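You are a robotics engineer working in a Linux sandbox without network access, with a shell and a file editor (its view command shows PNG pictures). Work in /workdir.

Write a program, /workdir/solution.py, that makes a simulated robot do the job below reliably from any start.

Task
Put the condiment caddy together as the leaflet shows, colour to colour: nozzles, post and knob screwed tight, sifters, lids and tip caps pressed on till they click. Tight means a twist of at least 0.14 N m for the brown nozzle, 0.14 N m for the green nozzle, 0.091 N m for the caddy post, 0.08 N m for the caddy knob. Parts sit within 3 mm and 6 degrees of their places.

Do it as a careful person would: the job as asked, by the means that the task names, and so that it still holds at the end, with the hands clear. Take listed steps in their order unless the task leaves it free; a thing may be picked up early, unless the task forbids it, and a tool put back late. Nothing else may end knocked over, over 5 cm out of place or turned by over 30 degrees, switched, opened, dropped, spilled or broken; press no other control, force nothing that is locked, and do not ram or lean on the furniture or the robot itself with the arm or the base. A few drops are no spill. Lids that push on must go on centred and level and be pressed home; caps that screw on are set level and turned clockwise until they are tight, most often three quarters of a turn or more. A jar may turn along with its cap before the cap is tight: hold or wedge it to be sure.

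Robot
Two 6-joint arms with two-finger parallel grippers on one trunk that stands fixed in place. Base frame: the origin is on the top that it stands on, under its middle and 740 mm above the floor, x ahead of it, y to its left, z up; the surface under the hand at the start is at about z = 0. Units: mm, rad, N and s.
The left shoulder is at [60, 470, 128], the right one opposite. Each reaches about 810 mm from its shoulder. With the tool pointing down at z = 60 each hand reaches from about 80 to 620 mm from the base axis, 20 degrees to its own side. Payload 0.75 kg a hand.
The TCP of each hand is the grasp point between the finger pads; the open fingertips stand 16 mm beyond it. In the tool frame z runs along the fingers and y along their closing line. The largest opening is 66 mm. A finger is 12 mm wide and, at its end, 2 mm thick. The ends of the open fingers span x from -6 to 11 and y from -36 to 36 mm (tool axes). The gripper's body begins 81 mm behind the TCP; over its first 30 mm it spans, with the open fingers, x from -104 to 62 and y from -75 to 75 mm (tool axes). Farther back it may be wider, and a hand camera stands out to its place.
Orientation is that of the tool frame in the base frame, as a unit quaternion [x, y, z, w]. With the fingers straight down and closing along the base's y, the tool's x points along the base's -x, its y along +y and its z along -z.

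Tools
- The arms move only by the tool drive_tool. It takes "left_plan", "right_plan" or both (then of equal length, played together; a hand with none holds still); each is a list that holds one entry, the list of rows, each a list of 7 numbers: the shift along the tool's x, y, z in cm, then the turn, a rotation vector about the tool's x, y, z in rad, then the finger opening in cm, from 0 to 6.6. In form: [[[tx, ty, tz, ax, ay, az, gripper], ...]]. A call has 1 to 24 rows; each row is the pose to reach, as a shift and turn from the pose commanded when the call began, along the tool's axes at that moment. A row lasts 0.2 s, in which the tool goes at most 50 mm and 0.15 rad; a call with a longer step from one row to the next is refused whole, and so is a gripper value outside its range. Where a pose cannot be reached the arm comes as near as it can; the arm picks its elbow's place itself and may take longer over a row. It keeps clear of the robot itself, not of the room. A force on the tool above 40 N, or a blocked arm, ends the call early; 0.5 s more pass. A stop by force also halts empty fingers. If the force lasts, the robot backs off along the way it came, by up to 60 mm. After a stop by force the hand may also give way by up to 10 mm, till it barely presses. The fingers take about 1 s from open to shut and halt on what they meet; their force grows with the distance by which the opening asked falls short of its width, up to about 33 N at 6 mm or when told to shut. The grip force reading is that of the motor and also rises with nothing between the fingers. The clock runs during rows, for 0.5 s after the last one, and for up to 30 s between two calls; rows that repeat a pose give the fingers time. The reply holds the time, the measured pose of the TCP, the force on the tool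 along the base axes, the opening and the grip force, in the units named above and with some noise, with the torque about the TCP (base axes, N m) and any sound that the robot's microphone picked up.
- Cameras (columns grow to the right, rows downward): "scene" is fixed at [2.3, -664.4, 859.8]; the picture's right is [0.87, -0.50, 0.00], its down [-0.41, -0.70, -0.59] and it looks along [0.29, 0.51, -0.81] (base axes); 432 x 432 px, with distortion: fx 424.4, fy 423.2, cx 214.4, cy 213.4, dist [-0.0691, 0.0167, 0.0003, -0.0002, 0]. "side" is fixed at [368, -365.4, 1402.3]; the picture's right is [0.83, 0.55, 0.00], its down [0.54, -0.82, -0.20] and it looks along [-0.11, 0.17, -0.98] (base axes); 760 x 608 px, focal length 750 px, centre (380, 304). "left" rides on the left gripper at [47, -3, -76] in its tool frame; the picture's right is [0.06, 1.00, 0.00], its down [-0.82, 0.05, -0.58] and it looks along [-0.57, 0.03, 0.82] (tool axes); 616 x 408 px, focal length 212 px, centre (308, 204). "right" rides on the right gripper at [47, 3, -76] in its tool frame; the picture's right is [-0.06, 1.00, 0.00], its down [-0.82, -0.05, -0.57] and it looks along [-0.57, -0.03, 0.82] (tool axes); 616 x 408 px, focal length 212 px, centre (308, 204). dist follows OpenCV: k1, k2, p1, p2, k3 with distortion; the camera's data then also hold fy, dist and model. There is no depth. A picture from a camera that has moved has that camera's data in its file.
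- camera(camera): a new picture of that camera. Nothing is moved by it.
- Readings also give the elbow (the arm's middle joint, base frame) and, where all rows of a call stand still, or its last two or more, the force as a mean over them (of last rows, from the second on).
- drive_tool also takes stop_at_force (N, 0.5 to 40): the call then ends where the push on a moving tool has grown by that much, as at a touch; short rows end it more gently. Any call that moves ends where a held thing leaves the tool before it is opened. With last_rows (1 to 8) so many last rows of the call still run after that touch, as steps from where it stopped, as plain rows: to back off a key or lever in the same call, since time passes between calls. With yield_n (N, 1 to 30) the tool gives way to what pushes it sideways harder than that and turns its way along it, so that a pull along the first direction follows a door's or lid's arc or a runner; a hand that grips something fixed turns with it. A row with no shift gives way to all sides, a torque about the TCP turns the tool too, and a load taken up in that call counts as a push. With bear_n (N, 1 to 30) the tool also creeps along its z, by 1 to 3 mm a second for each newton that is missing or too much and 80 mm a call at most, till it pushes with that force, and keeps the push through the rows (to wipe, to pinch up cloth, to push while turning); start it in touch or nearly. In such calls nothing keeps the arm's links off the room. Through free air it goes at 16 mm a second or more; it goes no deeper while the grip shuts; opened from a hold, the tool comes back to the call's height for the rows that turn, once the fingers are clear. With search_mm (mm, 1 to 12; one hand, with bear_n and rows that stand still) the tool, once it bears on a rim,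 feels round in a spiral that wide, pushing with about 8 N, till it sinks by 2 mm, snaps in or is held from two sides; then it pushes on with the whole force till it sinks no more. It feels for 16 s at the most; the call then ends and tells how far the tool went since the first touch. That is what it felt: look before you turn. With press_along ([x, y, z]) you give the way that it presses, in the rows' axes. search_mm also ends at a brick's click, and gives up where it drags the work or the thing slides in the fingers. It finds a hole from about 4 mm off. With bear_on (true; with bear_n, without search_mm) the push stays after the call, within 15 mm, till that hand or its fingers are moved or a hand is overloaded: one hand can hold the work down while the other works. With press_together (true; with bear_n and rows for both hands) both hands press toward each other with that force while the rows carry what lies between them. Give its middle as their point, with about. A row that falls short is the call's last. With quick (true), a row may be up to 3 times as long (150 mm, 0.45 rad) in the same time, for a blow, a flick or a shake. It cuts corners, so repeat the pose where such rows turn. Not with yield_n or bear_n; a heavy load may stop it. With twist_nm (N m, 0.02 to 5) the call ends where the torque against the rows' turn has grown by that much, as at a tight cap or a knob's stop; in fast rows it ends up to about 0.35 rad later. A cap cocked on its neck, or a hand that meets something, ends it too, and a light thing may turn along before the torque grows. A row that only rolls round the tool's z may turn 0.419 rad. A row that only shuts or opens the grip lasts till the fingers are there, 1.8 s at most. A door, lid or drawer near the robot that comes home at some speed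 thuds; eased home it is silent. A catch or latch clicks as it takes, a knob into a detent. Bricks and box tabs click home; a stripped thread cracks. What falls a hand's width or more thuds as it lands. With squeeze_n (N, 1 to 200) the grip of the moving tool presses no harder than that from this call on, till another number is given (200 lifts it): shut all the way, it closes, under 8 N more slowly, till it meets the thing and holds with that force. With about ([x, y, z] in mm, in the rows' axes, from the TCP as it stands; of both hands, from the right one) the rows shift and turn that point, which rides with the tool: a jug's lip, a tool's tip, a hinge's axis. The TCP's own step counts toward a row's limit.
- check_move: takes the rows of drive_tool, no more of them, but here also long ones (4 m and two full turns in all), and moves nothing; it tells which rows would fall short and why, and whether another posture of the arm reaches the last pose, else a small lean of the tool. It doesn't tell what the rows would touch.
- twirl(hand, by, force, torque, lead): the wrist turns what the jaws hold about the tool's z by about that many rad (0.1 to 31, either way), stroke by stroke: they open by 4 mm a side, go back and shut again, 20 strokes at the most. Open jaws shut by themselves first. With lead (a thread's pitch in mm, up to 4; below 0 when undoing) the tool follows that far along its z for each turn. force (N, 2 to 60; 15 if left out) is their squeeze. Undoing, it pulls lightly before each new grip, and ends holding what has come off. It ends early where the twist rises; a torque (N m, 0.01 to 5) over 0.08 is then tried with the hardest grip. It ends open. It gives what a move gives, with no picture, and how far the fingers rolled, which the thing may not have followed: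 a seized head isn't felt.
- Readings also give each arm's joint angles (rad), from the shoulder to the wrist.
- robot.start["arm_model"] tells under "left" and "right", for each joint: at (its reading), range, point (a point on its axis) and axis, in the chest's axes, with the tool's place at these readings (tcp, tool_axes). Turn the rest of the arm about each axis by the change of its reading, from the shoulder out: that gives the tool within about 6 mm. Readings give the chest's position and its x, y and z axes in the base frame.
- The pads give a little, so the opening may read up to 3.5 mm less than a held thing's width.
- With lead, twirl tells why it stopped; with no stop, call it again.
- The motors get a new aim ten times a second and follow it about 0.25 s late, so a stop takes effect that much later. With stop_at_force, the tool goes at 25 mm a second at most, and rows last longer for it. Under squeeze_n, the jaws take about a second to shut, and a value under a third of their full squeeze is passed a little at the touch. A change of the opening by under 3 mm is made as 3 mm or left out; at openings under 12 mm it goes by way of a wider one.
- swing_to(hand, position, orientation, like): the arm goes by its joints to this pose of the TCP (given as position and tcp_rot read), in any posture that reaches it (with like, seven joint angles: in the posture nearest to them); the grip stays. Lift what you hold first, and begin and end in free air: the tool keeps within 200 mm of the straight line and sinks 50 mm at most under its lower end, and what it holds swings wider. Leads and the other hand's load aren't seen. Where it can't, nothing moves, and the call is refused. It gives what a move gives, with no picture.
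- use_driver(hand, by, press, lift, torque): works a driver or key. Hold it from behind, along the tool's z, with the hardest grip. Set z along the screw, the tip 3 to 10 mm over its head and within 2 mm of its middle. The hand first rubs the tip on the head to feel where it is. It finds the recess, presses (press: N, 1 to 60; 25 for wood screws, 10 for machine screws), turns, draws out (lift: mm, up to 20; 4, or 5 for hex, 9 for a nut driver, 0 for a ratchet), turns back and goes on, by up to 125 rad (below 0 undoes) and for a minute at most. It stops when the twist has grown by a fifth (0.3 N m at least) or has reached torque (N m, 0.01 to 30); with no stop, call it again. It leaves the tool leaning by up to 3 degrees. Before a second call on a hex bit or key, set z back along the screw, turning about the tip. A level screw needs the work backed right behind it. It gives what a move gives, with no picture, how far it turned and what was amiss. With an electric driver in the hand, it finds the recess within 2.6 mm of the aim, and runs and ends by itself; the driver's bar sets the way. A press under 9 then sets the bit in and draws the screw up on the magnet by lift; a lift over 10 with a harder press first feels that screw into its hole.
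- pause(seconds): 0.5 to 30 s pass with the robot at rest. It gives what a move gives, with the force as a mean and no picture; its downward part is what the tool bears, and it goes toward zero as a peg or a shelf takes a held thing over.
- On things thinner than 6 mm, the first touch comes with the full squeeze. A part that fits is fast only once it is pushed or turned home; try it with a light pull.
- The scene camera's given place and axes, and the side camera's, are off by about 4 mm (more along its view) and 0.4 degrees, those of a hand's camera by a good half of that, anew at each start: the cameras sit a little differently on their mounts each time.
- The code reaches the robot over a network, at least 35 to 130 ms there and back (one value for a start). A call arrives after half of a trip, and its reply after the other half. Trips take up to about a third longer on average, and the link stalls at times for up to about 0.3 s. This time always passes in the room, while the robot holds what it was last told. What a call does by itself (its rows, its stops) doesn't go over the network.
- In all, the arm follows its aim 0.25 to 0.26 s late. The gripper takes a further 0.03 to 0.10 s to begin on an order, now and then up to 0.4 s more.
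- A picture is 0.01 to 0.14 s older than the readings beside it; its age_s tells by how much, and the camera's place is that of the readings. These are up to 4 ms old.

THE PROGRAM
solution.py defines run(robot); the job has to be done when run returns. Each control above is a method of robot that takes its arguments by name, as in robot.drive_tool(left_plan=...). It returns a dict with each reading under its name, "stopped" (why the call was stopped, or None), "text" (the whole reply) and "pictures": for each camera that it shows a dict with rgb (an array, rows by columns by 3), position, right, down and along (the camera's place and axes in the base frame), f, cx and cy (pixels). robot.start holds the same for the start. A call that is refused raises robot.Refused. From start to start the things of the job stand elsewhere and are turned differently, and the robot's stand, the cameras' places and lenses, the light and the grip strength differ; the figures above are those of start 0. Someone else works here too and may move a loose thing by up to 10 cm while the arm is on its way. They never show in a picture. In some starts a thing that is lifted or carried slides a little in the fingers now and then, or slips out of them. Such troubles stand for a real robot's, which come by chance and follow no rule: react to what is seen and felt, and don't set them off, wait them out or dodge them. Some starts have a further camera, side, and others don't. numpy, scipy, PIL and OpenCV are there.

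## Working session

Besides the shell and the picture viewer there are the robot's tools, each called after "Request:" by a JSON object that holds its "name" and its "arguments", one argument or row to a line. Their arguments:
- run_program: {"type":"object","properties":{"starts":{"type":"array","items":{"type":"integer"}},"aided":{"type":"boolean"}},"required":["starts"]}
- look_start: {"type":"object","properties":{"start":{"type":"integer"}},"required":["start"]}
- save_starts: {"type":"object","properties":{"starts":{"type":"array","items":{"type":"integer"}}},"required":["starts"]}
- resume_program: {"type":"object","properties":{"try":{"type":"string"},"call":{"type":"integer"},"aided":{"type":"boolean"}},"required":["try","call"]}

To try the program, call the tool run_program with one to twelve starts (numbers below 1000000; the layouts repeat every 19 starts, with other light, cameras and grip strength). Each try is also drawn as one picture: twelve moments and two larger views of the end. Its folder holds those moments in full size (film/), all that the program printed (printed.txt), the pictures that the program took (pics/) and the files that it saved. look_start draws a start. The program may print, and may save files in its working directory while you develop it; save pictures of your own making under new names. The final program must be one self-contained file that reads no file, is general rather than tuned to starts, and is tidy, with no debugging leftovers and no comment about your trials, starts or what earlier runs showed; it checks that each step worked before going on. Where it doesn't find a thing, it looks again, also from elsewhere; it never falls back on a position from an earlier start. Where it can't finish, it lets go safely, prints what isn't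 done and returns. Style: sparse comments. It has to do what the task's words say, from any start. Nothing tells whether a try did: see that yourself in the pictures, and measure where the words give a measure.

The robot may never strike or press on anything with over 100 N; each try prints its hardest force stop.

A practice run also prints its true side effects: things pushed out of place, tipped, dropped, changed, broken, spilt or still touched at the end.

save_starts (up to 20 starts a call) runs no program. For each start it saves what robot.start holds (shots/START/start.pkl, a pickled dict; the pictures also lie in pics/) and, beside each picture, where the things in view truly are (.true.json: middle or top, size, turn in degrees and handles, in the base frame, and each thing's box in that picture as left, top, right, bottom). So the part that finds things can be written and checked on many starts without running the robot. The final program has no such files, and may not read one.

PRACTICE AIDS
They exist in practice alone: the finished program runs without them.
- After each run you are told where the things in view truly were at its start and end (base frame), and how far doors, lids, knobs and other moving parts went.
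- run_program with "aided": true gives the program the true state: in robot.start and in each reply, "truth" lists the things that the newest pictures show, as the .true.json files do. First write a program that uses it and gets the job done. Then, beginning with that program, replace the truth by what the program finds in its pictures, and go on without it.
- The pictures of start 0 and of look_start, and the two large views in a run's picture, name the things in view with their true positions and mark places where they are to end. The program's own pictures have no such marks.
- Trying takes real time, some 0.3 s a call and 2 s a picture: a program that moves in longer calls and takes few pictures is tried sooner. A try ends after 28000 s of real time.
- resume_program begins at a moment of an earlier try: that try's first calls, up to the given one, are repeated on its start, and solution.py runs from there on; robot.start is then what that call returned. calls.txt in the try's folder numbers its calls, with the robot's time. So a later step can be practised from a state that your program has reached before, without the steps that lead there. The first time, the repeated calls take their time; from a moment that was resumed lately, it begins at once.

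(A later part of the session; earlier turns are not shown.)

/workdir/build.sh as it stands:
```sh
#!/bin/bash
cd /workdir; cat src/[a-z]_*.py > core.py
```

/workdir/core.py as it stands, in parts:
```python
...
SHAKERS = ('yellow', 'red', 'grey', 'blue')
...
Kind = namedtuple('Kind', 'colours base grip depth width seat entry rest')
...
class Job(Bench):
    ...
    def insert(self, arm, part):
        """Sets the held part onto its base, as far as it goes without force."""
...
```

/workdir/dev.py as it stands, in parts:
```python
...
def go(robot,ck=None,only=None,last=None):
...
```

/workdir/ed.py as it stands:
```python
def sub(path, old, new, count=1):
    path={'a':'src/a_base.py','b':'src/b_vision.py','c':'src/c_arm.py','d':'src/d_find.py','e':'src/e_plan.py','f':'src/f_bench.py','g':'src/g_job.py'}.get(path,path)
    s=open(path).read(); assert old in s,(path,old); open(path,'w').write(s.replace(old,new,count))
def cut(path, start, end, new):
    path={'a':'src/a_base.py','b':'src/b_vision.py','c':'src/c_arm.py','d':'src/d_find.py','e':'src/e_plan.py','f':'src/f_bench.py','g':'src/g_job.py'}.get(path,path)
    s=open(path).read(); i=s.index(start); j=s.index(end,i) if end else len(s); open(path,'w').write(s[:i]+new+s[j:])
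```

```bash
cd /workdir && cat src/e_plan.py src/f_bench.py
```

```text
# ---------------------------------------------------------------- keeping clear

# The hand as balls (x, y, z, radius) in the tool frame; a finger's y counts from its pad.
FINGER_BALLS = np.array([
    (0.5, 1.3, 14.5, 1.8), (4, 1.3, 14.5, 1.8), (7.5, 1.3, 14.5, 1.8), (-1, 3, 8, 3), (3.5, 3, 8, 3), (8, 3, 8, 3),
    (-3, 5, 0, 4.8), (2.5, 5, 0, 4.8), (8, 5, 0, 4.8), (-5, 8.5, -12, 7.5), (7, 8.5, -12, 7.5), (-8, 12.5, -24, 10),
    (7, 12.5, -24, 10), (-11, 15, -38, 12), (11, 15, -38, 12), (-15, 17, -52, 13), (19, 17, -52, 13),
    (-7, 17, -68, 14), (8, 17, -68, 14)])
BODY_BALLS = np.array(
    [(x, y, -92, 17) for x in (-6, 6) for y in np.linspace(-64, 64, 7)]
    + [(x, y, z, 21) for x, z in ((-92, -115), (-70, -122)) for y in (-10, 10)]
    + [(-22, 0, -100, 17), (22, 0, -100, 17), (52, 0, -87, 15), (-46, 0, -125, 17), (0, 0, -140, 38), (0, 0, -195, 45)])


def hand_balls(opening):
    finger = FINGER_BALLS + [0, opening / 2, 0, 0]
    return np.vstack([finger, finger * [1, -1, 1, 1], BODY_BALLS])


def thing_balls(thing, p, R):
    """Balls that fill a thing at a pose."""
    r = min(thing.radius / 2, 6)
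    ring = (thing.radius - r) * heading(np.arange(8) * TURN / 8)
    X = np.vstack([ring + z * UP for z in np.linspace(r, thing.height - r, int(thing.height / 22) + 2)])
    return np.c_[p + X @ R.T, np.full(len(X), r)]


class Room:
    """What stands about, as upright tubes (x, y, outer radius, inner radius, top)."""

    def __init__(self, world, skip=()):
        self.world = world
        tubes = [(0, 0, 60, -99, 900)] + [(60, y, r, -999, top) for y in (-470, 470) for r, top in ((125, 30), (60, 190))]
        self.trays = [t for t in world.things if t.kind == 'tray']
        for thing in world.things:
            if thing in skip or thing.hand or not thing.pieces:
                continue
            if thing.R[2, 2] < 0.95:
                ends = thing.p + np.outer(np.linspace(0.25, 0.75, int(thing.height / 30) + 2) * thing.height, thing.R[:, 2])
                tubes += [(x, y, 1.15 * thing.radius, -99, z + thing.radius) for x, y, z in ends]
                continue
            for shape, at, _ in thing.pieces:
                inner = shape[-1, 0] if len(thing.pieces) > 1 and shape[-1, 0] else -999
                for (r0, z0), (r1, z1) in zip(shape, shape[1:]):
                    if z1 > z0:
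                        x, y, z = thing.p + thing.R @ (at + z1 * UP)
                        tubes.append((x, y, max(r0, r1), inner, z))
        self.tubes = np.array(tubes, float)
        # The leaflet leans back from behind the trays.
        self.back = max([t.p[0] + abs(t.R[0, :2]) @ TRAY_HALF for t in self.trays], default=470) + 15

    def gaps(self, X):
        """Distances from points to the nearest thing that stands up from the floor."""
        x, y, outer, inner, top = self.tubes.T
        rho = np.hypot(X[..., :1] - x, X[..., 1:2] - y)
        sides = [(np.maximum(rho - outer, inner - rho), X[..., 2:] - top)]
        sides += [(abs(tray_distance((X - t.p) @ t.R)[..., None] + 2.5) - 2.5, X[..., 2:] - TRAY_RIM) for t in self.trays]
        out = np.minimum((self.back + 0.5 * X[..., 2] - X[..., 0]) * 0.89, X[..., 1] - self.world.arms[1].wall)
        for a, b in sides:
            out = np.minimum(out, (np.hypot(np.maximum(a, 0), np.maximum(b, 0)) + np.minimum(np.maximum(a, b), 0)).min(-1))
        return out

    def clearance(self, balls, poses):
        """The least gap of balls that ride with the tool, for each of some poses."""
        X = np.array([p + balls[:, :3] @ R.T for p, R in poses])
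        low = X[..., 2] - balls[:, 3] - floor_at(self.world, X)
        return np.minimum(self.gaps(X) - balls[:, 3], np.where(balls[:, 3] < 6.5, 12, 1) * low).min(1)


def line(a, b, R, step=8.0):
    return [(a + t * (b - a), R) for t in np.linspace(0, 1, int(norm(b - a) / step) + 2)]


def travel(world, arm, p, R, within=None):
    """Takes the tool to a pose over whatever stands in the way."""
    room = Room(world)
    balls = hand_balls(max(arm.opening, arm.width))
    if arm.held:
        balls = np.vstack([balls, thing_balls(arm.held, arm.held.p, arm.held.R)])
    p0, R0 = arm.pose()
    ends = room.clearance(balls, [(p0, R0), (p, R)])
    ways = [[]]
    for z in np.arange(max(p0[2], p[2]), 340, 25):
        a, b = (arm.nearest(np.array([*at[:2], z]), turned) for at, turned in ((p0, R0), (p, R)))
        if a is not None and b is not None:
            ways.append([(a, R0), (b, R)])
            out = ((a + b) / 2 - arm.shoulder) * [1, 1, 0]
            middle = tool(np.arctan2(out[1], out[0]))
            ways += [[(a, R0), (arm.shoulder * [1, 1, 0] + r * unit(out) + z * UP, middle), (b, R)] for r in (330,)]
    best = None
    for via in ways:
        poses = via + [(p, R)]
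        route = arm.route(poses, 14)
        if abs(np.diff(route, axis=0)).max(initial=0) > 0.5 or not all(arm.reaches(q, 0.04) for q in route[:-1]):
            continue
        along = [arm.pose(q) for q in route]
        at = np.array([pose[0] for pose in along])
        # Near the ends no more room can be asked for than there is.
        wanted = np.minimum(16, np.minimum(ends[0] - 1.5 + norm(at - p0) / 8, ends[1] - 1.5 + norm(at - p) / 8))
        spare = (room.clearance(balls, along) - wanted).min()
        if best is None or spare > best[0] + 1:
            best = spare, poses
        if spare >= 0:
            break
    if best is None or best[0] < -12:
        raise Trouble(f'no clear way for the {arm.side} arm')
    arm.move(best[1], 28 if arm.held else 38, within)


# ---------------------------------------------------------------- handling parts

SHAKERS = ('yellow', 'red', 'grey', 'blue')
CRUETS = ('green', 'brown')

# Where a part is gripped: the height on it, how far beyond the TCP that lies, and its width there.
# The height of its seat on its base; how far above the seat it meets the base, and then comes to rest.
Kind = namedtuple('Kind', 'colours base grip depth width seat entry rest')
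KINDS = {
    'shaker': Kind(SHAKERS, 'caddy', 44, 2, 41, DECK, 16, 0),
    'sifter': Kind(SHAKERS, 'shaker', 8, 13, 34.5, 58, 10, 1),
    'lid': Kind(SHAKERS, 'sifter', 10, 10, 41.5, 1.5, 12, 1),
    'cruet': Kind(CRUETS, 'caddy', 68, 2, 41, DECK, 16, 0),
    'nozzle': Kind(CRUETS, 'cruet', 8, 10, 33, 98.5, 11.5, 6),
    'tip cap': Kind(CRUETS, 'nozzle', 14, 6, 17.5, 15, 20, 1.5),
    'post': Kind(['steel'], 'caddy', 120, 0, 14, DECK, 13, 4),
    'knob': Kind(['wood'], 'post', 20, 4, 34.5, 155, 13, 6.5),
}
# Turns of the thread, and the twist that makes it tight.
THREADS = {'nozzle': (1.5, 0.14), 'post': (4, 0.091), 'knob': (6, 0.08)}
# The wall at the table's right end stands this far from the middle of the right tray.
WALL = 385
YAWS = np.arange(-12, 12) * TURN / 24
FINGERTIP = np.array([3.7, 0, 16.5])


class Part(Thing):
    def __init__(self, kind, colour, base):
        super().__init__(kind, colour)
        self.spec, self.base = KINDS[kind], base
        self.offset = self.spec.seat * UP
        if base.kind == 'caddy' and colour in RINGS:
            self.offset = self.offset + RING_CENTRES[RINGS.index(colour)]
        self.home = self.offset + getattr(base, 'home', 0)
        self.turned = 0.0

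    def seat(self):
        return self.base.p + self.base.R @ self.offset

    def stands(self):
        return self.R[2, 2] > 0.9

    def lies(self):
        return abs(self.R[2, 2]) < 0.7

    def leeway(self, xy):
        """How a part may have moved on what it rests on."""
        return spread(xy, 0.1, 0.001, xy / 20 if self.lies() else 1e-4)


class Grip:
    """A way to take a part; the yaw counts from the part's heading if it lies on its side."""

    def __init__(self, arm, part, yaw, lean=0.0, spare=14.0):
        self.arm, self.part, self.yaw, self.lean = arm, part, yaw, lean
        self.opening = part.spec.width + spare

    def pose(self, back=0.0):
        part, axis = self.part, self.part.R[:, 2]
        if part.lies():
            R = tool(self.yaw + np.arctan2(axis[1], axis[0]), self.lean)
            point = np.array([FINGERTIP[0], 0, max(part.spec.depth, 21 - part.radius)])
        else:
            R = tool(self.yaw, self.lean)
            point = np.array([0 if part.kind in THREADS else 2.5, 0, part.spec.depth])
        return part.p + part.spec.grip * axis - R @ (point + back * UP), R

    def clear(self):
        return clear_of(self.part, *self.pose())


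def clear_of(part, p, R):
    """How far the tool must draw back from a pose for its fingertips to be past a part."""
    foot, axis = (part.p - p) @ R[:, 2], part.R[:, 2] @ R[:, 2]
    return FINGERTIP[2] + 1 - foot - min(0, part.height * axis) + part.radius * np.sqrt(max(1 - axis ** 2, 0))


def level(part):
    """The tool's axes that hold a part upright, or on its side if it is too far from that."""
    axis = DOWN @ part.R[:, 2]
    return between(axis, UP if axis[2] > 0.4 else unit(axis * [1, 1, 0])) @ DOWN


class Bench:
    """Finds the parts, takes them up and sets them down."""

    def __init__(self, robot):
        self.arms = [Arm(robot, 'left'), Arm(robot, 'right')]
        self.world = World(self.arms)
        self.caddy = Thing('caddy', 'wood')
        self.parts, self.busy = [], set(self.arms)
        for kind, spec in KINDS.items():
            for colour in spec.colours:
                bases = [t for t in self.parts if t.kind == spec.base and t.colour in (colour, 'steel')]
                self.parts.append(Part(kind, colour, bases[0] if bases else self.caddy))

    def park(self, arm):
        if arm in self.busy:
            travel(self.world, arm, np.array([320, 440 * arm.sign, 250]), tool(0))
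            self.busy.remove(arm)

    def use(self, arm):
        self.park(self.arms[arm is self.arms[0]])
        self.busy.add(arm)

    def look(self, arm):
        """Takes a picture, and gives how well it shows each thing where it is thought to be."""
        self.picture = arm.snap()
        return self.world.observe(self.picture)

    def view(self, arm, p, yaw):
        self.use(arm)
        R = tool(yaw)
        p = arm.nearest(np.array(p, float), R)
        if p is None:
            raise Trouble(f'the {arm.side} hand cannot look from there')
        travel(self.world, arm, p, R)
        return self.look(arm)

    def fit_fingers(self, pic):
        fingers = Thing('fingers', None, np.zeros(3))
        fingers.hand = pic.arm
        self.world.track(pic, fingers)
        pic.mask()

    def scan(self, arm):
        """Looks over one side of the table, and gives the pictures."""
        world, tray = self.world, None
        for x, y, yaw in ((285, 165, 0), (330, 80, 0), (200, 100, 0), (300, 260, -0.5), (290, 20, 0.4)):
            self.use(arm)
            travel(world, arm, arm.nearest(np.array([x, arm.sign * y, 290]), tool(arm.sign * yaw)), tool(arm.sign * yaw))
            pics = [arm.snap()]
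            self.fit_fingers(pics[0])
            if find_caddy(world, pics[0], self.caddy):
                break
        else:
            raise Trouble('the caddy was not found')
        for dx, dy, yaw in ((-75, 15, 0), (-20, 20, -0.9), (45, -45, 0), (20, 55, 0.9)):
            middle = tray.p if tray else self.caddy.p + [0, arm.sign * 275, 0]
            self.view(arm, middle + [dx, arm.sign * dy, 255], arm.sign * yaw)
            pics.append(self.picture)
            pose = None if tray else find_tray(pics, arm.sign)
            if pose:
                tray = Thing('tray', 'white')
                world.put(tray, *pose, spread(10, 0.05, 3e-4, 0.05))
                for pic in pics:
                    world.observe(pic)
        if tray and arm.side == 'right':
            arm.wall = tray.p[1] - WALL
        return pics

    def survey(self):
        """Finds the caddy, the trays and the parts, and learns the arms' errors from them."""
        world = self.world
        scans = [self.scan(arm) for arm in self.arms]
        pics = scans[0] + scans[1]
        # Once more, now that the filter is linearised near the truth.
        for thing in world.things:
            world.forget(thing.slot, spread(20, 0.05, 3e-4, 0.03))
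        for arm, scan in zip(self.arms, scans):
            world.forget(arm.slot, world.ARM)
            self.fit_fingers(scan[0])
        for pic in pics:
            world.observe(pic)
        grid = self.floor()
        # Clear finds come first, and of those the tall parts, since they hide others.
        order = ('cruet', 'shaker', 'nozzle', 'knob', 'sifter', 'lid', 'tip cap', 'post')
        for least, part in product((0.58, 0.42), sorted(self.parts, key=lambda t: order.index(t.kind))):
            if part not in world.things:
                self.detect(part, pics, grid[grid[:, 2] == TRAY_FLOOR], False, least)
        for pic in pics:
            world.observe(pic)

    def floor(self):
        grid = ground(60, Room(self.world).back + 20, -700, 700, 0, 3.0).reshape(-1, 3)
        grid[:, 2] = floor_at(self.world, grid)
        return grid

    def detect(self, part, pics, grid, fallen, least):
        found = candidates(self.world, pics, part, grid, fallen)
        if not found or found[0][0] < least:
            return False
        _, p, R = found[0]
        self.world.put(part, p, R, spread(2.5, 0.3, 0.003, 0.15 if abs(R[2, 2]) < 0.7 else 1e-4))
        if part.kind == 'post' and part.stands() and p[2] > 1 and not any(t.kind == 'socket' for t in self.world.things):
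            self.world.mount(Thing('socket', 'white'), part, np.zeros(3), spread(1, 0.1, 0.001))
            self.world.things[-1].support = None
        return True

    def search(self, part):
        """Looks for a part, first round the place where it was last, then everywhere."""
        places = [t.p for t in self.world.things if t.kind in ('tray', 'caddy')]
        places += [np.array([170.0, y, 0]) for y in (0, -250, 250)]
        if part.p is not None:
            places = [part.p] + sorted(places, key=lambda p: norm(p - part.p))
        for place in places:
            arm, pics = max(self.arms, key=lambda a: a.spare(place)), []
            for yaw in (0, 1.2, -1.2):
                with suppress(Trouble):
                    self.view(arm, place * [1, 1, 0] + 25 * heading(yaw) + 240 * UP, yaw)
                    pics.append(self.picture)
            grid = self.floor()
            if pics and self.detect(part, pics, grid[norm(grid - place * [1, 1, 0]) < 220], True, 0.45):
                for pic in pics:
                    self.world.observe(pic)
                return
        raise Trouble(f'the {part.name} was not found')

    def plan_grip(self, part, arms, leans):
        """The grip with the most room round the fingers, or None."""
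        room, axis = Room(self.world, [part, part.support]), part.R[:, 2]
        options = []
        for arm, lean, spare in product(arms, leans, (14, 8)):
            for yaw in (0, TURN / 2) if part.lies() else YAWS:
                grip = Grip(arm, part, yaw, lean, spare)
                p, R = grip.pose()
                top = grip.pose(grip.clear())[0]
                if part.lies() and R[:, 2] @ axis > 0.3:
                    continue
                if all(arm.reaches(arm.solve(at, R)) for at in (p, top, p + 20 * UP)):
                    gap = room.clearance(hand_balls(grip.opening), line(p, top, R)).min()
                    cost = 0.7 * abs(np.arctan2(-R[1, 0], -R[0, 0])) + 14 * abs(lean) - min(arm.spare(p), 60) / 20
                    if gap > 0.5:
                        options.append((min(gap, 9) + spare / 2 - cost, grip))
        return max(options, key=lambda o: o[0])[1] if options else None

    def sight(self, part, seen):
        if (seen[part] or 0) < 0.42:
            self.world.lose(part)
            raise Trouble(f'the {part.name} is not where it was')

    def grasp(self, grip):
        """Closes the fingers on a part, with two looks at it on the way."""
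        arm, part, world = grip.arm, grip.part, self.world
        arm.opening = grip.opening
        p, R = grip.pose()
        world.stir(part, part.leeway(2.5))
        above = p + (Grip(arm, part, grip.yaw).clear() + 40) * UP
        self.sight(part, self.view(arm, above, np.arctan2(-R[1, 0], -R[0, 0])))
        travel(world, arm, *grip.pose(grip.clear() + 2), within=1.5)
        world.stir(part, part.leeway(0.5))
        self.sight(part, self.look(arm))
        arm.move([grip.pose(grip.clear()), grip.pose()], 10, 0.7)
        arm.grip(0)
        if abs(arm.width - part.spec.width) > 3:
            world.lose(part)
            raise Trouble(f'the fingers did not close on the {part.name}')

    def take(self, grip):
        arm, part = grip.arm, grip.part
        self.grasp(grip)
        p, R = arm.pose()
        # The pads centre the part and turn it square to their closing line.
        axis, point = part.R[:, 2] @ R, (part.p + part.spec.grip * part.R[:, 2] - p) @ R * [1, 0, 1]
        square = between(axis, unit(axis * [1, 0, 1])) @ R.T @ part.R
        self.world.put(part, point - part.spec.grip * square[:, 2], square, self.slack(part, square, 0.6, 0.5, 0.008), arm)
        arm.held, part.support = part, None
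        lift = 42 if part.kind == 'post' else 22
        arm.move([(p + lift * UP, R)], 10)
        self.inspect(arm, True)

    @staticmethod
    def slack(part, R, x, z, tilt):
        """How a held part may lie otherwise in the fingers, turning about where they touch it."""
        A = carry(-part.spec.grip * R[:, 2])
        return A @ np.diag(np.square([x, 0.15, z, 0.003, tilt, 0.003])) @ A.T

    def inspect(self, arm, fresh=False):
        """Looks round with a part in the hand, and takes note if that has slid in the fingers."""
        part, world = arm.held, self.world
        if abs(arm.width - part.spec.width) > 4:
            raise Trouble(f'the {part.name} has slipped out')
        seen = self.look(arm)
        p, R = world.pose_in(self.picture, part)
        axes = np.kron(np.eye(2), R @ part.R.T)
        wide = self.slack(part, part.R, 3, 4, 0.1)
        stay, slide = (world.fit(self.picture, part, p, R, axes @ cov @ axes.T)
                       for cov in (self.slack(part, part.R, 0.4, 0.4, 0.006), wide))
        slid = stay and slide and slide[0] > max(stay[0] + 0.1, 0.5)
        if slid:
            world.stir(part, wide)
        if slid or fresh:
            world.track(self.picture, part)
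        return seen

    def lower(self, arm, goal, heights):
        """Lowers the tool step by step till it is held up; gives the height that it got to."""
        free = min(arm.force[2], 0) + 2
        for h in heights:
            aims = arm.leads(arm.route([goal(h)], 4))[0]
            if not arm.send(aims + aims[-1:]):
                raise Trouble(f'the {arm.side} arm was stopped: {arm.reply["stopped"]}')
            lag = arm.pose()[0][2] - goal(h)[0][2]
            if lag > 0.8 and lag + (arm.force[2] - free) / 4 > 2.5:
                break
        return h + lag

    def release(self, arm):
        arm.relax()
        arm.grip(arm.width + 10)
        arm.held = None

    def withdraw(self, arm, part):
        """Draws the open fingers off a part, and looks at it."""
        p, R = arm.pose()
        past = p - (clear_of(part, p, R) + 2) * R[:, 2]
        above = arm.nearest(past + 30 * UP, R)
        arm.move([(past, R)] + ([] if above is None else [(above, R)]), 14)
        return self.look(arm)

    def spots(self, part):
        """Free, flat places that both hands reach, the best first."""
        grid = ground(120, 480, -225, 226, 0, 15.0).reshape(-1, 3)
        grid[:, 2] = floor_at(self.world, grid)
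        room = Room(self.world)
        free = room.gaps(grid + 3 * UP) - part.radius
        reach = np.minimum(*(arm.spare(grid + (part.height + 25) * UP) for arm in self.arms))
        score = np.minimum(free, 35) + np.minimum(reach, 40) / 2 + np.minimum(room.gaps(grid + 70 * UP), 130) / 4
        score[(free < 12) | (reach < 4) | (grid[:, 2] > TRAY_FLOOR)] = 0
        out = []
        while score.max() > 0 and len(out) < 6:
            out.append(grid[score.argmax()])
            score[norm(grid - out[-1]) < 35] = 0
        return out

    def set_down(self, arm):
        """Sets the held part down where either hand can take it anew."""
        part, room = arm.held, Room(self.world)

        def pose(spot, yaw, h):
            R = rot(UP * yaw) @ level(part)
            axis = R @ part.R[:, 2]
            foot = spot if axis[2] > 0.5 else spot + part.radius * UP - part.spec.grip * axis
            return foot + h * UP - R @ part.p, R

        options = []
        for (rank, spot), yaw in product(enumerate(self.spots(part)), YAWS):
            p, R = pose(spot, yaw, 0)
            back = p - (part.height - part.spec.grip + 25) * R[:, 2]
            if all(arm.reaches(arm.solve(at, R)) for at in (p, p + 25 * UP, back)):
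                gap = room.clearance(hand_balls(part.spec.width + 10), line(p, back, R, 20)).min()
                axis = R @ part.R[:, 2]
                if axis[2] < 0.5:
                    gap = min(gap, room.clearance(thing_balls(part, part.p, part.R), [(p + 6 * UP, R)])[0])
                # A lying part is best taken from its top end, so that is turned toward the shoulder.
                cost = abs(yaw) if axis[2] > 0.5 else 12 * axis @ unit((spot - arm.shoulder) * [1, 1, 0])
                if gap > 3:
                    options.append((min(gap, 12) - cost - rank, spot, yaw))
        if not options:
            raise Trouble(f'there is no room to set the {part.name} down')
        goal = partial(pose, *max(options, key=lambda o: o[0])[1:])
        travel(self.world, arm, *goal(25))
        self.inspect(arm)
        arm.move([goal(4)], 10, 0.8)
        if self.lower(arm, goal, np.arange(1.5, -9, -2)) > 4:
            raise Trouble(f'the {part.name} met something above the table')
        p, R = part.pose()
        self.release(arm)
        axis = R[:, 2]
        R = between(axis, UP if axis[2] > 0.5 else unit(axis * [1, 1, 0])) @ R
        p[2] = floor_at(self.world, p) + (0 if axis[2] > 0.5 else part.radius)
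        self.world.put(part, p, R, spread(2, 0.2, 0.002, 1e-4 if axis[2] > 0.5 else 0.05))
        self.withdraw(arm, part)
```

```bash
cd /workdir && cat src/g_job.py
```

```text
# ---------------------------------------------------------------- the job

# Where a part is tried when it does not drop onto its base at once.
PECKS = np.vstack([np.zeros(3), heading(np.array([0, 3, 1, 4, 2, 5]) * TURN / 6),
                   2 * heading((np.arange(12) * 5 + 0.5) * TURN / 12)])
ROLL_ENDS = (-2.7, 2.75)
SKIRT = 14.4


class Job(Bench):
    def hover(self, part):
        """The place of the TCP, in the caddy's frame, from which a part goes onto its base."""
        spec = part.spec
        return part.home * [1, 1, 0] + (max(part.home[2] + spec.entry + 8, 75) + spec.grip + spec.depth) * UP

    def fitters(self, part):
        """The arms that reach a part's seat."""
        spare = [arm.spare(self.caddy.p + self.caddy.R @ self.hover(part)) for arm in self.arms]
        return [arm for arm, mm in zip(self.arms, spare) if mm >= min(0, max(spare))]

    def bring_near(self):
        """Draws the caddy by its stud, no farther than needed, till a hand reaches each seat."""
        caddy, world = self.caddy, self.world
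        hovers = np.array([self.hover(part) for part in self.parts])

        def spare(p, turn):
            X = p[..., None, :] + hovers @ (rot(UP * turn) @ caddy.R).T
            return np.maximum(*(arm.spare(X) for arm in self.arms)).min(-1)

        if spare(caddy.p, 0) > 0:
            return
        shifts = ground(-140, 41, -100, 101, 0, 4.0).reshape(-1, 3)
        room = Room(world, world.borne(caddy))
        gaps = np.min([room.gaps(caddy.p + t * shifts + 5 * UP) for t in (0, 0.25, 0.5, 0.75, 1)], 0) - caddy.radius
        shifts = shifts[gaps > min(8, gaps.max() - 1)]
        options = []
        for turn in np.linspace(-0.42, 0.42, 7):
            costs = norm(shifts) + 25 * abs(turn) + 20 * np.maximum(6 - spare(caddy.p + shifts, turn), 0)
            options.append((costs.min(), turn, caddy.p + shifts[costs.argmin()]))
        _, turn, target = min(options, key=lambda o: o[0])
        arm = max(self.arms, key=lambda a: a.spare(caddy.p))
        R = tool(-turn / 2)
        stud = (DECK + 2.5) * UP - R @ FINGERTIP
        arm.opening = 22
        self.view(arm, caddy.p + stud + 90 * UP, -turn / 2)
        travel(world, arm, caddy.p + stud + 25 * UP, R, 1.5)
        self.look(arm)
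        arm.move([(caddy.p + stud, R)], 8, 0.7)
        arm.grip(0)
        p, R = arm.pose()
        local = (caddy.p - p) @ R, R.T @ caddy.R
        R = rot(UP * turn) @ R
        try:
            arm.move([(target - R @ local[0], R)], 5)
        finally:
            p, R = arm.pose()
            self.release(arm)
            x = (R @ local[1])[:, 0]
            world.put(caddy, (p + R @ local[0]) * [1, 1, 0], rot(UP * np.arctan2(x[1], x[0])), spread(4, 0.05, 3e-4, 0.12))
            arm.move([(p + 25 * UP, R)], 12)
        if (self.view(arm, p + 130 * UP, 0)[caddy] or 0) < 0.5:
            self.refind_caddy(arm)

    def refind_caddy(self, arm):
        for yaw in (0, 1.2, -1.2):
            self.view(arm, self.caddy.p + 280 * UP, yaw)
            self.world.stir(self.caddy, spread(40, 0.01, 1e-5, 0.3))
            if find_caddy(self.world, self.picture, self.caddy):
                return
        raise Trouble('the caddy was not found again')

    def fetch(self, part):
        """Gets a part upright into a hand that reaches its seat, by way of the table where need be."""
        for _ in range(6):
            if part not in self.world.things:
                self.search(part)
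            if part.stands():
                grip = self.plan_grip(part, self.fitters(part), [0])
                if grip:
                    self.take(grip)
                    return grip.arm
                grip = self.plan_grip(part, self.arms, [0, 0.2, 0.4, -0.2, -0.4])
            else:
                grip = self.plan_grip(part, self.arms, [TURN / 8, -TURN / 8]) or self.plan_grip(part, self.arms, [0])
            if not grip:
                self.world.lose(part)
                raise Trouble(f'no hand can get at the {part.name}')
            self.take(grip)
            self.set_down(grip.arm)
        raise Trouble(f'the {part.name} could not be stood up within reach')

    def insert(self, arm, part):
        """Sets the held part onto its base, as far as it goes without force."""
        spec, room = part.spec, Room(self.world, [part.base])

        def pose(yaw, aside, h):
            R = rot(UP * yaw) @ level(part)
            return part.seat() + aside + h * UP - R @ part.p, R

        options = []
        for yaw in YAWS:
            p, R = pose(yaw, 0, 0)
            q = arm.solve(p, R)
            if arm.reaches(q, 0.03):
                gap = room.clearance(hand_balls(spec.width + 10), line(p, p + 60 * UP, R)).min()
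                options.append((min(gap, 9) - (3 * abs(q[5] - ROLL_ENDS[0]) if part.kind in THREADS else abs(yaw)), yaw))
        if not options:
            raise Trouble(f'the seat of the {part.name} is out of reach')
        yaw = max(options)[1]
        p, R = pose(yaw, 0, max(spec.entry + 30, 95 - part.home[2]))
        travel(self.world, arm, arm.nearest(p, R), R)
        self.inspect(arm)
        arm.move([pose(yaw, 0, spec.entry + 10), pose(yaw, 0, spec.entry + 6)], 14, 1.2)
        self.inspect(arm)
        heights = np.r_[np.arange(spec.entry, max(spec.entry - 6, spec.rest + 2), -2.5), spec.rest - np.arange(-2, 7, 2)]
        before = []
        for aside in PECKS * (1.3 if part.base.kind == 'post' or part.kind == 'post' else 1.8):
            goal = partial(pose, yaw, aside)
            arm.move(before + [goal(spec.entry + 3.5)], 8, 0.5)
            arm.sounds.clear()
            h = self.lower(arm, goal, heights)
            if h < spec.rest + min(3.5, (spec.entry - spec.rest) / 2):
                break
            before = [goal(spec.entry + 3.5)]
        else:
            raise Trouble(f'the {part.name} did not go onto its base')
        arm.push(6)
        aside = (part.pose()[0] - part.seat()) @ part.base.R * [1, 1, 0]
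        if part.base.kind in ('shaker', 'sifter', 'cruet', 'nozzle'):
            bottle = next(t for t in self.parts if t.home[2] == DECK and t.colour == part.colour)
            self.world.stir(bottle, spread(0.7, 0.01, 1e-4))
        if part.kind in ('shaker', 'cruet'):
            self.world.mount(part, part.base, part.offset + aside, spread(1, 0.15, 0.002))
        else:
            self.world.mount(part, part.base, part.offset + spec.rest * UP, spread(0.2, 0.4, 0.003))
        arm.held, part.turned = None, 0.0

    def bear_on(self, arm, part, height, opening):
        """Sets the fingertips down on a flat top of a part."""
        R = between(arm.pose()[1][:, 2], -UP) @ arm.pose()[1]

        def goal(h):
            return part.p + (height + h) * UP - R @ FINGERTIP, R

        arm.grip(opening)
        arm.move([goal(part.height - height + 6), goal(5)], 10, 0.6)
        return self.lower(arm, goal, np.arange(2, -8, -2))

    def click(self, arm, part):
        """Presses a part home, first as it is held, then from above."""
        def pressed(forces):
            for force in forces:
                if not arm.clicked():
                    arm.push(force)
            return arm.clicked()

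        if not pressed((11, 16, 21)):
            self.release(arm)
            self.withdraw(arm, part)
            self.bear_on(arm, part, part.height, 0 if part.kind == 'tip cap' else 18)
            if not pressed((15, 24, 30, 35)):
                raise Trouble(f'the {part.name} did not click')

    def regrip(self, arm, part):
        """Opens, winds the wrist back and closes again, level and on the thread's axis."""
        self.release(arm)
        height = arm.pose()[0][2]
        arm.roll(ROLL_ENDS[0] - arm.q[5])
        arm.drags.append(-arm.twist)
        R = between(arm.pose()[1][:, 2], -UP) @ arm.pose()[1]
        self.look(arm)
        arm.move([(np.array([*part.seat()[:2], height]), R)], within=0.5)
        arm.grip(0)
        if abs(arm.width - part.spec.width) > 3:
            raise Trouble(f'the fingers did not close on the {part.name}')

    def tighten(self, arm, tight, step, count):
        """Turns on in small steps till the twist, less the wrist's own friction, is well over a value."""
        friction, twists = max(np.median(arm.drags), 0.04), []
        for _ in range(count):
            arm.roll(step, step / 2)
            twists.append(arm.mean_twist() - friction)
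            if len(twists) > 1 and np.mean(twists[-2:]) > 1.5 * tight:
                return True
        # Where something slips before that, the mean over the slipping counts.
        return np.mean(twists[count // 2:]) > 1.15 * tight

    def screw(self, arm, part):
        turns, tight = THREADS[part.kind]
        p, R = arm.pose()
        if R[2, 2] > -0.9995 or norm((p - part.seat())[:2]) > 1.5:
            self.regrip(arm, part)
        # A cruet turns along before its nozzle is tight, so that is only run down here.
        end = turns * TURN + (0.9 if part.kind == 'nozzle' else 2 * TURN)
        while part.turned < end - 0.1:
            if arm.q[5] > ROLL_ENDS[1] - 0.5:
                self.regrip(arm, part)
            arm.push(10 if part.kind == 'nozzle' else 6)
            start, left = arm.q[5], turns * TURN - part.turned
            if part.kind == 'nozzle':
                free = arm.roll(min(ROLL_ENDS[1] - start, 2.8, end - part.turned), 0.3)
            elif left > 1.5:
                free = arm.roll(min(ROLL_ENDS[1] - start, left - 1.2), 0.35, twist_nm=0.12)
            else:
                free = arm.roll(min(ROLL_ENDS[1] - start, 2.3), 0.1, twist_nm=0.09)
            part.turned += arm.q[5] - start
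            if part.kind != 'nozzle' and (not free or arm.mean_twist() > 0.14):
                if arm.q[5] > ROLL_ENDS[1] - 0.7:
                    self.regrip(arm, part)
                arm.push(6)
                if self.tighten(arm, tight, 0.08, 10):
                    return
                part.turned += 0.8
        if part.kind != 'nozzle':
            raise Trouble(f'the {part.name} did not come tight')
        # Borne down on, the cruet's foot holds on the deck till the nozzle is tight.
        self.world.mount(part, part.base, part.offset, spread(0.2, 0.5, 0.003))
        self.release(arm)
        self.withdraw(arm, part)
        for _ in range(3):
            arm.roll(-1.5 - arm.q[5])
            self.look(arm)
            self.bear_on(arm, part, SKIRT, 24)
            arm.push(15)
            arm.grip(0)
            for _ in range(2):
                arm.push(25)
                arm.push(33)
                if self.tighten(arm, tight, 0.2, 8):
                    return
            self.release(arm)
            self.withdraw(arm, part)
        raise Trouble(f'the {part.name} did not come tight')

    def install(self, part):
        if part.support is part.base:
            grip = self.plan_grip(part, self.fitters(part), [0])
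            if not grip:
                raise Trouble(f'no hand can get at the {part.name}')
            arm = grip.arm
            self.grasp(grip)
        else:
            arm = self.fetch(part)
            self.insert(arm, part)
        if part.kind in THREADS:
            self.screw(arm, part)
        elif part.base is not self.caddy:
            self.click(arm, part)
        if part.kind not in ('shaker', 'cruet'):
            self.world.mount(part, part.base, part.offset, spread(0.2, 0.4, 0.003))
        self.release(arm)
        if (self.withdraw(arm, part)[part] or 0) < 0.3:
            self.sight(part, self.view(arm, part.p + (part.height + 70) * UP, 0))
        part.seated = True

    def recover(self):
        """Frees the hands after a step that went wrong."""
        for arm in self.busy.copy():
            arm.relax()
            part = arm.held
            if part and abs(arm.width - part.spec.width) < 4:
                with suppress(Trouble):
                    p, R = arm.pose()
                    arm.move([(p + 25 * UP, R)], 10)
                with suppress(Trouble):
                    self.set_down(arm)
            if arm.held:
                part.p, part.R = part.pose()
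                self.world.lose(part)
                arm.held = None
            arm.grip(max(arm.opening, arm.width + 10))
            with suppress(Trouble):
                p, R = arm.pose()
                arm.move([(p - 35 * R[:, 2], R)], 12)

    def attempt(self, step, tries):
        for _ in range(tries):
            try:
                return step()
            except Trouble as trouble:
                print(f'Trying again: {trouble}.')
                self.recover()

    def assemble(self):
        self.survey()
        self.attempt(self.bring_near, 3)
        for part in self.parts:
            if part.base is self.caddy or part.base.seated:
                self.attempt(partial(self.install, part), 7)

    def finish(self):
        for arm in self.arms:
            self.attempt(partial(self.park, arm), 2)
        left = [part.name for part in self.parts if not part.seated]
        print('Not done: ' + ', '.join(left) + '.' if left else 'The caddy is put together.')


def run(robot):
    job = Job(robot)
    try:
        job.assemble()
    except (Trouble, robot.Refused) as trouble:
        print(f'Stopped: {trouble}.')
        job.recover()
    job.finish()
```

```bash
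cd /workdir && python - <<'E'
from ed import *
sub('f',"Kind(SHAKERS, 'sifter', 10, 10, 41.5, 1.5, 12, 1)","Kind(SHAKERS, 'sifter', 10, 10, 41.5, 3.3, 10.2, 1.3)")
E
./build.sh && cat > solution.py <<'E'
import sys, os; sys.path.insert(0,'/workdir')
import dev
def run(robot):
    dev.go(robot)
E
```

```text
(no output)
```

Request:
{"name": "run_program", "arguments": {
  "starts": [0,7,5,15],
  "aided": true
}}

```text
start 0: the program ran to its end; ended at 1415 s after 1191 calls; force stops 0; side effects: none; picture: runs/023_start0/film.png
truly, at the start (base frame, mm): condiment caddy middle [364.0, -138.0, 16.0], turned -100.0 degrees; blue salt shaker middle [424.0, 240.0, 38.0], turned -102.0 degrees; grey pepper shaker middle [424.0, -380.0, 38.0], turned -78.0 degrees; brown soy sauce cruet middle [424.0, -450.0, 59.0], turned -114.0 degrees; red chilli shaker middle [415.0, 171.0, 38.0], turned -122.0 degrees; yellow garlic shaker middle [350.0, -520.0, 38.0], turned -78.0 degrees; green vinegar cruet middle [380.0, 89.0, 59.0], turned 111.0 degrees; blue sifter middle [284.0, -396.0, 11.0], turned 34.0 degrees; blue shaker lid middle [265.0, 101.0, 14.0], turned -26.0 degrees; grey sifter middle [276.0, 170.0, 11.0], turned 90.0 degrees; grey shaker lid middle [346.0, -293.0, 14.0], turned 167.0 degrees; brown nozzle middle [276.0, 30.0, 22.0], turned 90.0 degrees; brown tip cap middle [276.0, -450.0, 17.0], turned 90.0 degrees; red sifter middle [350.0, -450.0, 11.0], turned 90.0 degrees; red shaker lid middle [267.0, -317.0, 14.0], turned 165.0 degrees; yellow sifter middle [360.0, 17.0, 11.0], turned 141.0 degrees
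truly, at the end (base frame, mm): condiment caddy middle [363.0, -138.0, 16.0], turned -101.0 degrees; blue salt shaker middle [318.0, -98.0, 50.0], turned -59.0 degrees; grey pepper shaker middle [307.0, -157.0, 50.0], turned -19.0 degrees; brown soy sauce cruet middle [408.0, -178.0, 71.0], turned 164.0 degrees; red chilli shaker middle [352.0, -196.0, 50.0], turned -157.0 degrees; yellow garlic shaker middle [373.0, -79.0, 50.0], turned -79.0 degrees; green vinegar cruet middle [419.0, -119.0, 71.0], turned 139.0 degrees; blue sifter middle [318.0, -98.0, 81.0], turned 19.0 degrees; blue shaker lid middle [318.0, -98.0, 87.0], turned -12.0 degrees; grey sifter middle [307.0, -157.0, 81.0], turned 90.0 degrees; grey shaker lid middle [307.0, -157.0, 87.0], turned 62.0 degrees; brown nozzle middle [408.0, -178.0, 132.0], turned -38.0 degrees; brown tip cap middle [408.0, -178.0, 142.0], turned 90.0 degrees; red sifter middle [352.0, -196.0, 81.0], turned 119.0 degrees; red shaker lid middle [352.0, -196.0, 87.0], turned 164.0 degrees; yellow sifter middle [373.0, -79.0, 81.0], turned 35.0 degrees
missing after survey []
yellow shaker seated; calls 22-53 t 70 off [0.5 0.7 0.1]
red shaker seated; calls 53-112 t 138 off [1.  0.5 0.1]
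grey shaker seated; calls 112-144 t 175 off [1.  0.  0.1]
blue shaker seated; calls 144-201 t 240 off [-0.2  0.4  0. ]
yellow sifter seated; calls 201-243 t 284 off [-0.2 -0.3 -0.2]
red sifter seated; calls 243-287 t 328 off [-0.2  0.1 -0.3]
grey sifter seated; calls 287-352 t 397 off [0.2 0.  0.1]
blue sifter seated; calls 352-396 t 441 off [0.3 0.  0.3]
yellow lid seated; calls 396-461 t 512 off [-0.1 -0.1  0.5]
red lid seated; calls 461-501 t 552 off [ 0.2 -0.1  0.5]
grey lid seated; calls 501-529 t 586 off [0.1 0.  0.4]
blue lid seated; calls 529-593 t 655 off [-0.   0.   0.3]
Trying again: the green cruet met something above the table.
Trying again: the green cruet is not where it was.
green cruet seated; calls 671-706 t 810 off [0.5 0.4 0. ]
brown cruet seated; calls 706-735 t 842 off [-0.5 -0.1  0. ]
green nozzle seated; calls 735-835 t 954 off [0. 0. 0.]
brown nozzle seated; calls 835-917 t 1049 off [-0.1 -0.1 -0.1]
Trying again: the green tip cap met something above the table.
green tip cap seated; calls 956-995 t 1136 off [ 0.  -0.1 -0. ]
brown tip cap seated; calls 995-1030 t 1172 off [ 0.  -0.   0.1]
Trying again: the post is not where it was.
Trying again: no hand can get at the post.
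Trying again: no hand can get at the post.
Trying again: no hand can get at the post.
Trying again: no hand can get at the post.
Trying again: no hand can get at the post.
Trying again: no hand can get at the post.
Not done: post, knob.
cpu 87

start 7: the program ran to its end; ended at 1412 s after 1062 calls; force stops 0; side effects: none; picture: runs/023_start7/film.png
truly, at the start (base frame, mm): condiment caddy middle [296.0, 58.0, 16.0], turned -95.0 degrees; blue salt shaker middle [374.0, 440.0, 38.0], turned -102.0 degrees; grey pepper shaker middle [374.0, -180.0, 38.0], turned -78.0 degrees; brown soy sauce cruet middle [374.0, -250.0, 59.0], turned -114.0 degrees; red chilli shaker middle [232.0, 279.0, 38.0], turned 130.0 degrees; yellow garlic shaker middle [300.0, -320.0, 38.0], turned -78.0 degrees; green vinegar cruet middle [374.0, 300.0, 59.0], turned -66.0 degrees; blue sifter middle [226.0, -180.0, 11.0], turned 90.0 degrees; blue shaker lid middle [358.0, 226.0, 14.0], turned 164.0 degrees; grey sifter middle [210.0, 377.0, 11.0], turned 32.0 degrees; grey shaker lid middle [300.0, -110.0, 14.0], turned 90.0 degrees; brown nozzle middle [203.0, 214.0, 22.0], turned -113.0 degrees; brown tip cap middle [282.0, -204.0, 13.0], turned -118.0 degrees; red sifter middle [300.0, -250.0, 11.0], turned 90.0 degrees; red shaker lid middle [223.0, -100.0, 14.0], turned 39.0 degrees; yellow sifter middle [300.0, 300.0, 11.0], turned 90.0 degrees
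truly, at the end (base frame, mm): condiment caddy middle [295.0, 59.0, 16.0], turned -95.0 degrees; blue salt shaker middle [247.0, 93.0, 50.0], turned -58.0 degrees; grey pepper shaker middle [242.0, 34.0, 50.0], turned -19.0 degrees; brown soy sauce cruet middle [85.0, 9.0, 55.0], turned -57.0 degrees; red chilli shaker middle [290.0, -2.0, 50.0], turned 131.0 degrees; yellow garlic shaker middle [301.0, 118.0, 50.0], turned -77.0 degrees; green vinegar cruet middle [349.0, 84.0, 71.0], turned 154.0 degrees; blue sifter middle [247.0, 93.0, 81.0], turned 88.0 degrees; blue shaker lid middle [247.0, 93.0, 87.0], turned 164.0 degrees; grey sifter middle [242.0, 34.0, 81.0], turned -163.0 degrees; grey shaker lid middle [242.0, 34.0, 87.0], turned 45.0 degrees; brown nozzle middle [206.0, 212.0, 22.0], turned -112.0 degrees; brown tip cap middle [282.0, -204.0, 14.0], turned -20.0 degrees; red sifter middle [290.0, -2.0, 81.0], turned 120.0 degrees; red shaker lid middle [290.0, -2.0, 87.0], turned -21.0 degrees; yellow sifter middle [301.0, 118.0, 81.0], turned 119.0 degrees
missing after survey []
yellow shaker seated; calls 22-78 t 109 off [-1.2 -0.   0.1]
red shaker seated; calls 78-115 t 150 off [ 0.5 -0.1  0.1]
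grey shaker seated; calls 115-152 t 196 off [-0.3  0.9  0.1]
blue shaker seated; calls 152-185 t 235 off [ 0.8 -1.2  0.1]
yellow sifter seated; calls 185-223 t 277 off [0.  0.1 0. ]
red sifter seated; calls 223-265 t 322 off [-0.1 -0.2 -0.1]
grey sifter seated; calls 265-310 t 378 off [0.2 0.  0.3]
blue sifter seated; calls 310-381 t 460 off [-0.1 -0.2  0. ]
yellow lid seated; calls 381-420 t 501 off [-0.  0.  0.]
red lid seated; calls 420-458 t 545 off [0.3 0.1 0.5]
grey lid seated; calls 458-490 t 581 off [0.1 0.  0.4]
blue lid seated; calls 490-535 t 632 off [0.  0.  0.4]
green cruet seated; calls 535-574 t 675 off [-1.2  0.4  0. ]
Trying again: the brown cruet is not where it was.
Trying again: the brown cruet is not where it was.
Trying again: the brown cruet is not where it was.
Trying again: the brown cruet is not where it was.
Trying again: the brown cruet is not where it was.
Trying again: the brown cruet is not where it was.
Trying again: the brown cruet is not where it was.
Trying again: the green nozzle met something above the table.
green nozzle seated; calls 718-812 t 1044 off [-0.1  0.1 -0. ]
Trying again: no clear way for the left arm.
Trying again: the left hand cannot look from there.
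Trying again: the left hand cannot look from there.
Trying again: the left hand cannot look from there.
Trying again: the left hand cannot look from there.
Trying again: the left hand cannot look from there.
Trying again: the left hand cannot look from there.
Trying again: the post is not where it was.
Trying again: no hand can get at the post.
Trying again: no hand can get at the post.
Trying again: the post is not where it was.
Trying again: no hand can get at the post.
Trying again: the post is not where it was.
Trying again: no hand can get at the post.
Not done: brown cruet, brown nozzle, green tip cap, brown tip cap, post, knob.
cpu 110

start 5: the program ran to its end; ended at 2485 s after 1828 calls; force stops 2, the hardest at 40 N; side effects: none; picture: runs/023_start5/film.png
truly, at the start (base frame, mm): condiment caddy middle [364.0, -2.0, 16.0], turned -91.0 degrees; blue salt shaker middle [424.0, 390.0, 38.0], turned -102.0 degrees; grey pepper shaker middle [424.0, -230.0, 38.0], turned -78.0 degrees; brown soy sauce cruet middle [424.0, -300.0, 59.0], turned -114.0 degrees; red chilli shaker middle [343.0, 291.0, 38.0], turned -10.0 degrees; yellow garlic shaker middle [350.0, -370.0, 38.0], turned -78.0 degrees; green vinegar cruet middle [410.0, 223.0, 59.0], turned -16.0 degrees; blue sifter middle [276.0, -230.0, 11.0], turned 90.0 degrees; blue shaker lid middle [276.0, 250.0, 14.0], turned 90.0 degrees; grey sifter middle [260.0, 315.0, 11.0], turned -100.0 degrees; grey shaker lid middle [379.0, -168.0, 14.0], turned 178.0 degrees; brown nozzle middle [407.0, 307.0, 22.0], turned -178.0 degrees; brown tip cap middle [276.0, -300.0, 17.0], turned 90.0 degrees; red sifter middle [350.0, -300.0, 11.0], turned 90.0 degrees; red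 shaker lid middle [276.0, -160.0, 14.0], turned 90.0 degrees; yellow sifter middle [306.0, 163.0, 11.0], turned 84.0 degrees
truly, at the end (base frame, mm): condiment caddy middle [310.0, 21.0, 16.0], turned -102.0 degrees; blue salt shaker middle [265.0, 60.0, 50.0], turned -62.0 degrees; grey pepper shaker middle [253.0, 2.0, 50.0], turned -22.0 degrees; brown soy sauce cruet middle [355.0, -20.0, 71.0], turned -107.0 degrees; red chilli shaker middle [297.0, -39.0, 50.0], turned -15.0 degrees; yellow garlic shaker middle [323.0, 80.0, 50.0], turned -82.0 degrees; green vinegar cruet middle [367.0, 40.0, 71.0], turned 15.0 degrees; blue sifter middle [265.0, 60.0, 81.0], turned 85.0 degrees; blue shaker lid middle [265.0, 60.0, 87.0], turned 115.0 degrees; grey sifter middle [253.0, 2.0, 81.0], turned -103.0 degrees; grey shaker lid middle [253.0, 2.0, 87.0], turned 24.0 degrees; brown nozzle middle [355.0, -20.0, 132.0], turned 156.0 degrees; brown tip cap middle [276.0, -300.0, 17.0], turned 90.0 degrees; red sifter middle [297.0, -39.0, 81.0], turned 115.0 degrees; red shaker lid middle [297.0, -39.0, 87.0], turned 115.0 degrees; yellow sifter middle [323.0, 80.0, 81.0], turned 155.0 degrees
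missing after survey []
yellow shaker seated; calls 41-99 t 130 off [-0.2  0.5  0.1]
red shaker seated; calls 99-156 t 196 off [0.6 0.8 0. ]
grey shaker seated; calls 156-187 t 237 off [0.7 0.3 0.1]
blue shaker seated; calls 187-218 t 275 off [ 0.5 -1.2  0.1]
yellow sifter seated; calls 218-251 t 314 off [ 0.1 -0.   0.1]
red sifter seated; calls 251-287 t 355 off [-0.2 -0.3 -0.1]
grey sifter seated; calls 287-326 t 400 off [-0.1  0.2 -0.2]
blue sifter seated; calls 326-389 t 474 off [-0.2 -0.2 -0.1]
yellow lid seated; calls 389-419 t 508 off [0.1 0.1 0.5]
red lid seated; calls 419-458 t 551 off [0.4 0.  0.6]
grey lid seated; calls 458-505 t 607 off [-0.  -0.1  0.3]
blue lid seated; calls 505-540 t 647 off [-0.1  0.2  0.2]
green cruet seated; calls 540-583 t 695 off [-0.   0.2  0. ]
brown cruet seated; calls 583-622 t 742 off [ 0.2 -0.8  0. ]
green nozzle seated; calls 622-789 t 941 off [0.1 0.  0.2]
Trying again: the brown nozzle did not come tight.
Trying again: the brown nozzle did not come tight.
Trying again: the brown nozzle is not where it was.
Trying again: the brown nozzle was not found.
Trying again: the brown nozzle was not found.
Trying again: the brown nozzle was not found.
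Trying again: the brown nozzle was not found.
Trying again: the green tip cap is not where it was.
Trying again: no hand can get at the green tip cap.
Trying again: no hand can get at the green tip cap.
Trying again: no hand can get at the green tip cap.
Trying again: no hand can get at the green tip cap.
Trying again: no hand can get at the green tip cap.
Trying again: no hand can get at the green tip cap.
Trying again: the post is not where it was.
Trying again: the post is not where it was.
Trying again: the post is not where it was.
Trying again: the post is not where it was.
Trying again: the post is not where it was.
Trying again: the post is not where it was.
Trying again: the post is not where it was.
Not done: brown nozzle, green tip cap, brown tip cap, post, knob.
cpu 167

start 15: the program ran to its end; ended at 2539 s after 2260 calls; force stops 0; side effects: none; picture: runs/023_start15/film.png
truly, at the start (base frame, mm): condiment caddy middle [321.0, -143.0, 16.0], turned 87.0 degrees; blue salt shaker middle [424.0, 240.0, 38.0], turned -102.0 degrees; grey pepper shaker middle [424.0, -380.0, 38.0], turned -78.0 degrees; brown soy sauce cruet middle [424.0, -450.0, 59.0], turned -114.0 degrees; red chilli shaker middle [432.0, 172.0, 38.0], turned 168.0 degrees; yellow garlic shaker middle [350.0, -520.0, 38.0], turned -78.0 degrees; green vinegar cruet middle [360.0, 160.0, 59.0], turned -39.0 degrees; blue sifter middle [276.0, -380.0, 11.0], turned 90.0 degrees; blue shaker lid middle [276.0, 100.0, 14.0], turned 90.0 degrees; grey sifter middle [345.0, 88.0, 11.0], turned -107.0 degrees; grey shaker lid middle [350.0, -310.0, 14.0], turned 90.0 degrees; brown nozzle middle [279.0, 9.0, 22.0], turned -32.0 degrees; brown tip cap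 middle [267.0, -447.0, 14.0], turned -26.0 degrees; red sifter middle [350.0, -450.0, 11.0], turned 90.0 degrees; red shaker lid middle [276.0, -310.0, 14.0], turned 90.0 degrees; yellow sifter middle [430.0, 17.0, 11.0], turned -145.0 degrees
truly, at the end (base frame, mm): condiment caddy middle [321.0, -144.0, 16.0], turned 87.0 degrees; blue salt shaker middle [371.0, -176.0, 50.0], turned -42.0 degrees; grey pepper shaker middle [375.0, -118.0, 50.0], turned -21.0 degrees; brown soy sauce cruet middle [270.0, -111.0, 71.0], turned -173.0 degrees; red chilli shaker middle [325.0, -85.0, 50.0], turned -149.0 degrees; yellow garlic shaker middle [318.0, -204.0, 50.0], turned -79.0 degrees; green vinegar cruet middle [268.0, -170.0, 71.0], turned -170.0 degrees; blue sifter middle [371.0, -176.0, 81.0], turned 89.0 degrees; blue shaker lid middle [371.0, -176.0, 87.0], turned 134.0 degrees; grey sifter middle [375.0, -118.0, 81.0], turned -158.0 degrees; grey shaker lid middle [375.0, -118.0, 87.0], turned 135.0 degrees; brown nozzle middle [270.0, -111.0, 132.0], turned 150.0 degrees; brown tip cap middle [270.0, -111.0, 142.0], turned 53.0 degrees; red sifter middle [325.0, -85.0, 81.0], turned 60.0 degrees; red shaker lid middle [325.0, -85.0, 87.0], turned 60.0 degrees; yellow sifter middle [318.0, -204.0, 81.0], turned -96.0 degrees
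missing after survey []
yellow shaker seated; calls 22-50 t 70 off [0.4 0.8 0.1]
Trying again: the red shaker is not where it was.
red shaker seated; calls 56-122 t 158 off [0.4 0.4 0.1]
grey shaker seated; calls 122-153 t 195 off [-0.   0.6  0.1]
blue shaker seated; calls 153-213 t 267 off [0.6 1.1 0. ]
Trying again: the fingers did not close on the yellow sifter.
yellow sifter seated; calls 231-307 t 375 off [0.1 0.  0.1]
red sifter seated; calls 307-345 t 415 off [-0.   0.1 -0.1]
grey sifter seated; calls 345-410 t 493 off [-0.1  0.2 -0.2]
blue sifter seated; calls 410-448 t 533 off [-0.1 -0.1 -0.1]
yellow lid seated; calls 448-510 t 602 off [ 0.  -0.   0.1]
red lid seated; calls 510-548 t 641 off [-0.  -0.3  0.2]
grey lid seated; calls 548-591 t 685 off [ 0.2 -0.1  0.5]
blue lid seated; calls 591-651 t 755 off [0.  0.  0.3]
green cruet seated; calls 651-711 t 825 off [0.1 0.6 0. ]
brown cruet seated; calls 711-742 t 861 off [-0.5 -0.5  0. ]
green nozzle seated; calls 742-832 t 968 off [-0.1  0.1  0.1]
brown nozzle seated; calls 832-912 t 1063 off [ 0.  -0.1 -0.1]
Trying again: the green tip cap did not go onto its base.
Trying again: the green tip cap did not go onto its base.
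Trying again: the green tip cap did not go onto its base.
Trying again: the green tip cap did not go onto its base.
Trying again: the green tip cap did not go onto its base.
Trying again: the green tip cap did not go onto its base.
Trying again: the green tip cap did not go onto its base.
brown tip cap seated; calls 2032-2094 t 2245 off [-0.  0. -0.]
Trying again: the post is not where it was.
Trying again: the fingers did not close on the post.
Trying again: no hand can get at the post.
Trying again: no hand can get at the post.
Trying again: no hand can get at the post.
Trying again: the post is not where it was.
Trying again: no hand can get at the post.
Not done: green tip cap, post, knob.
cpu 122
```

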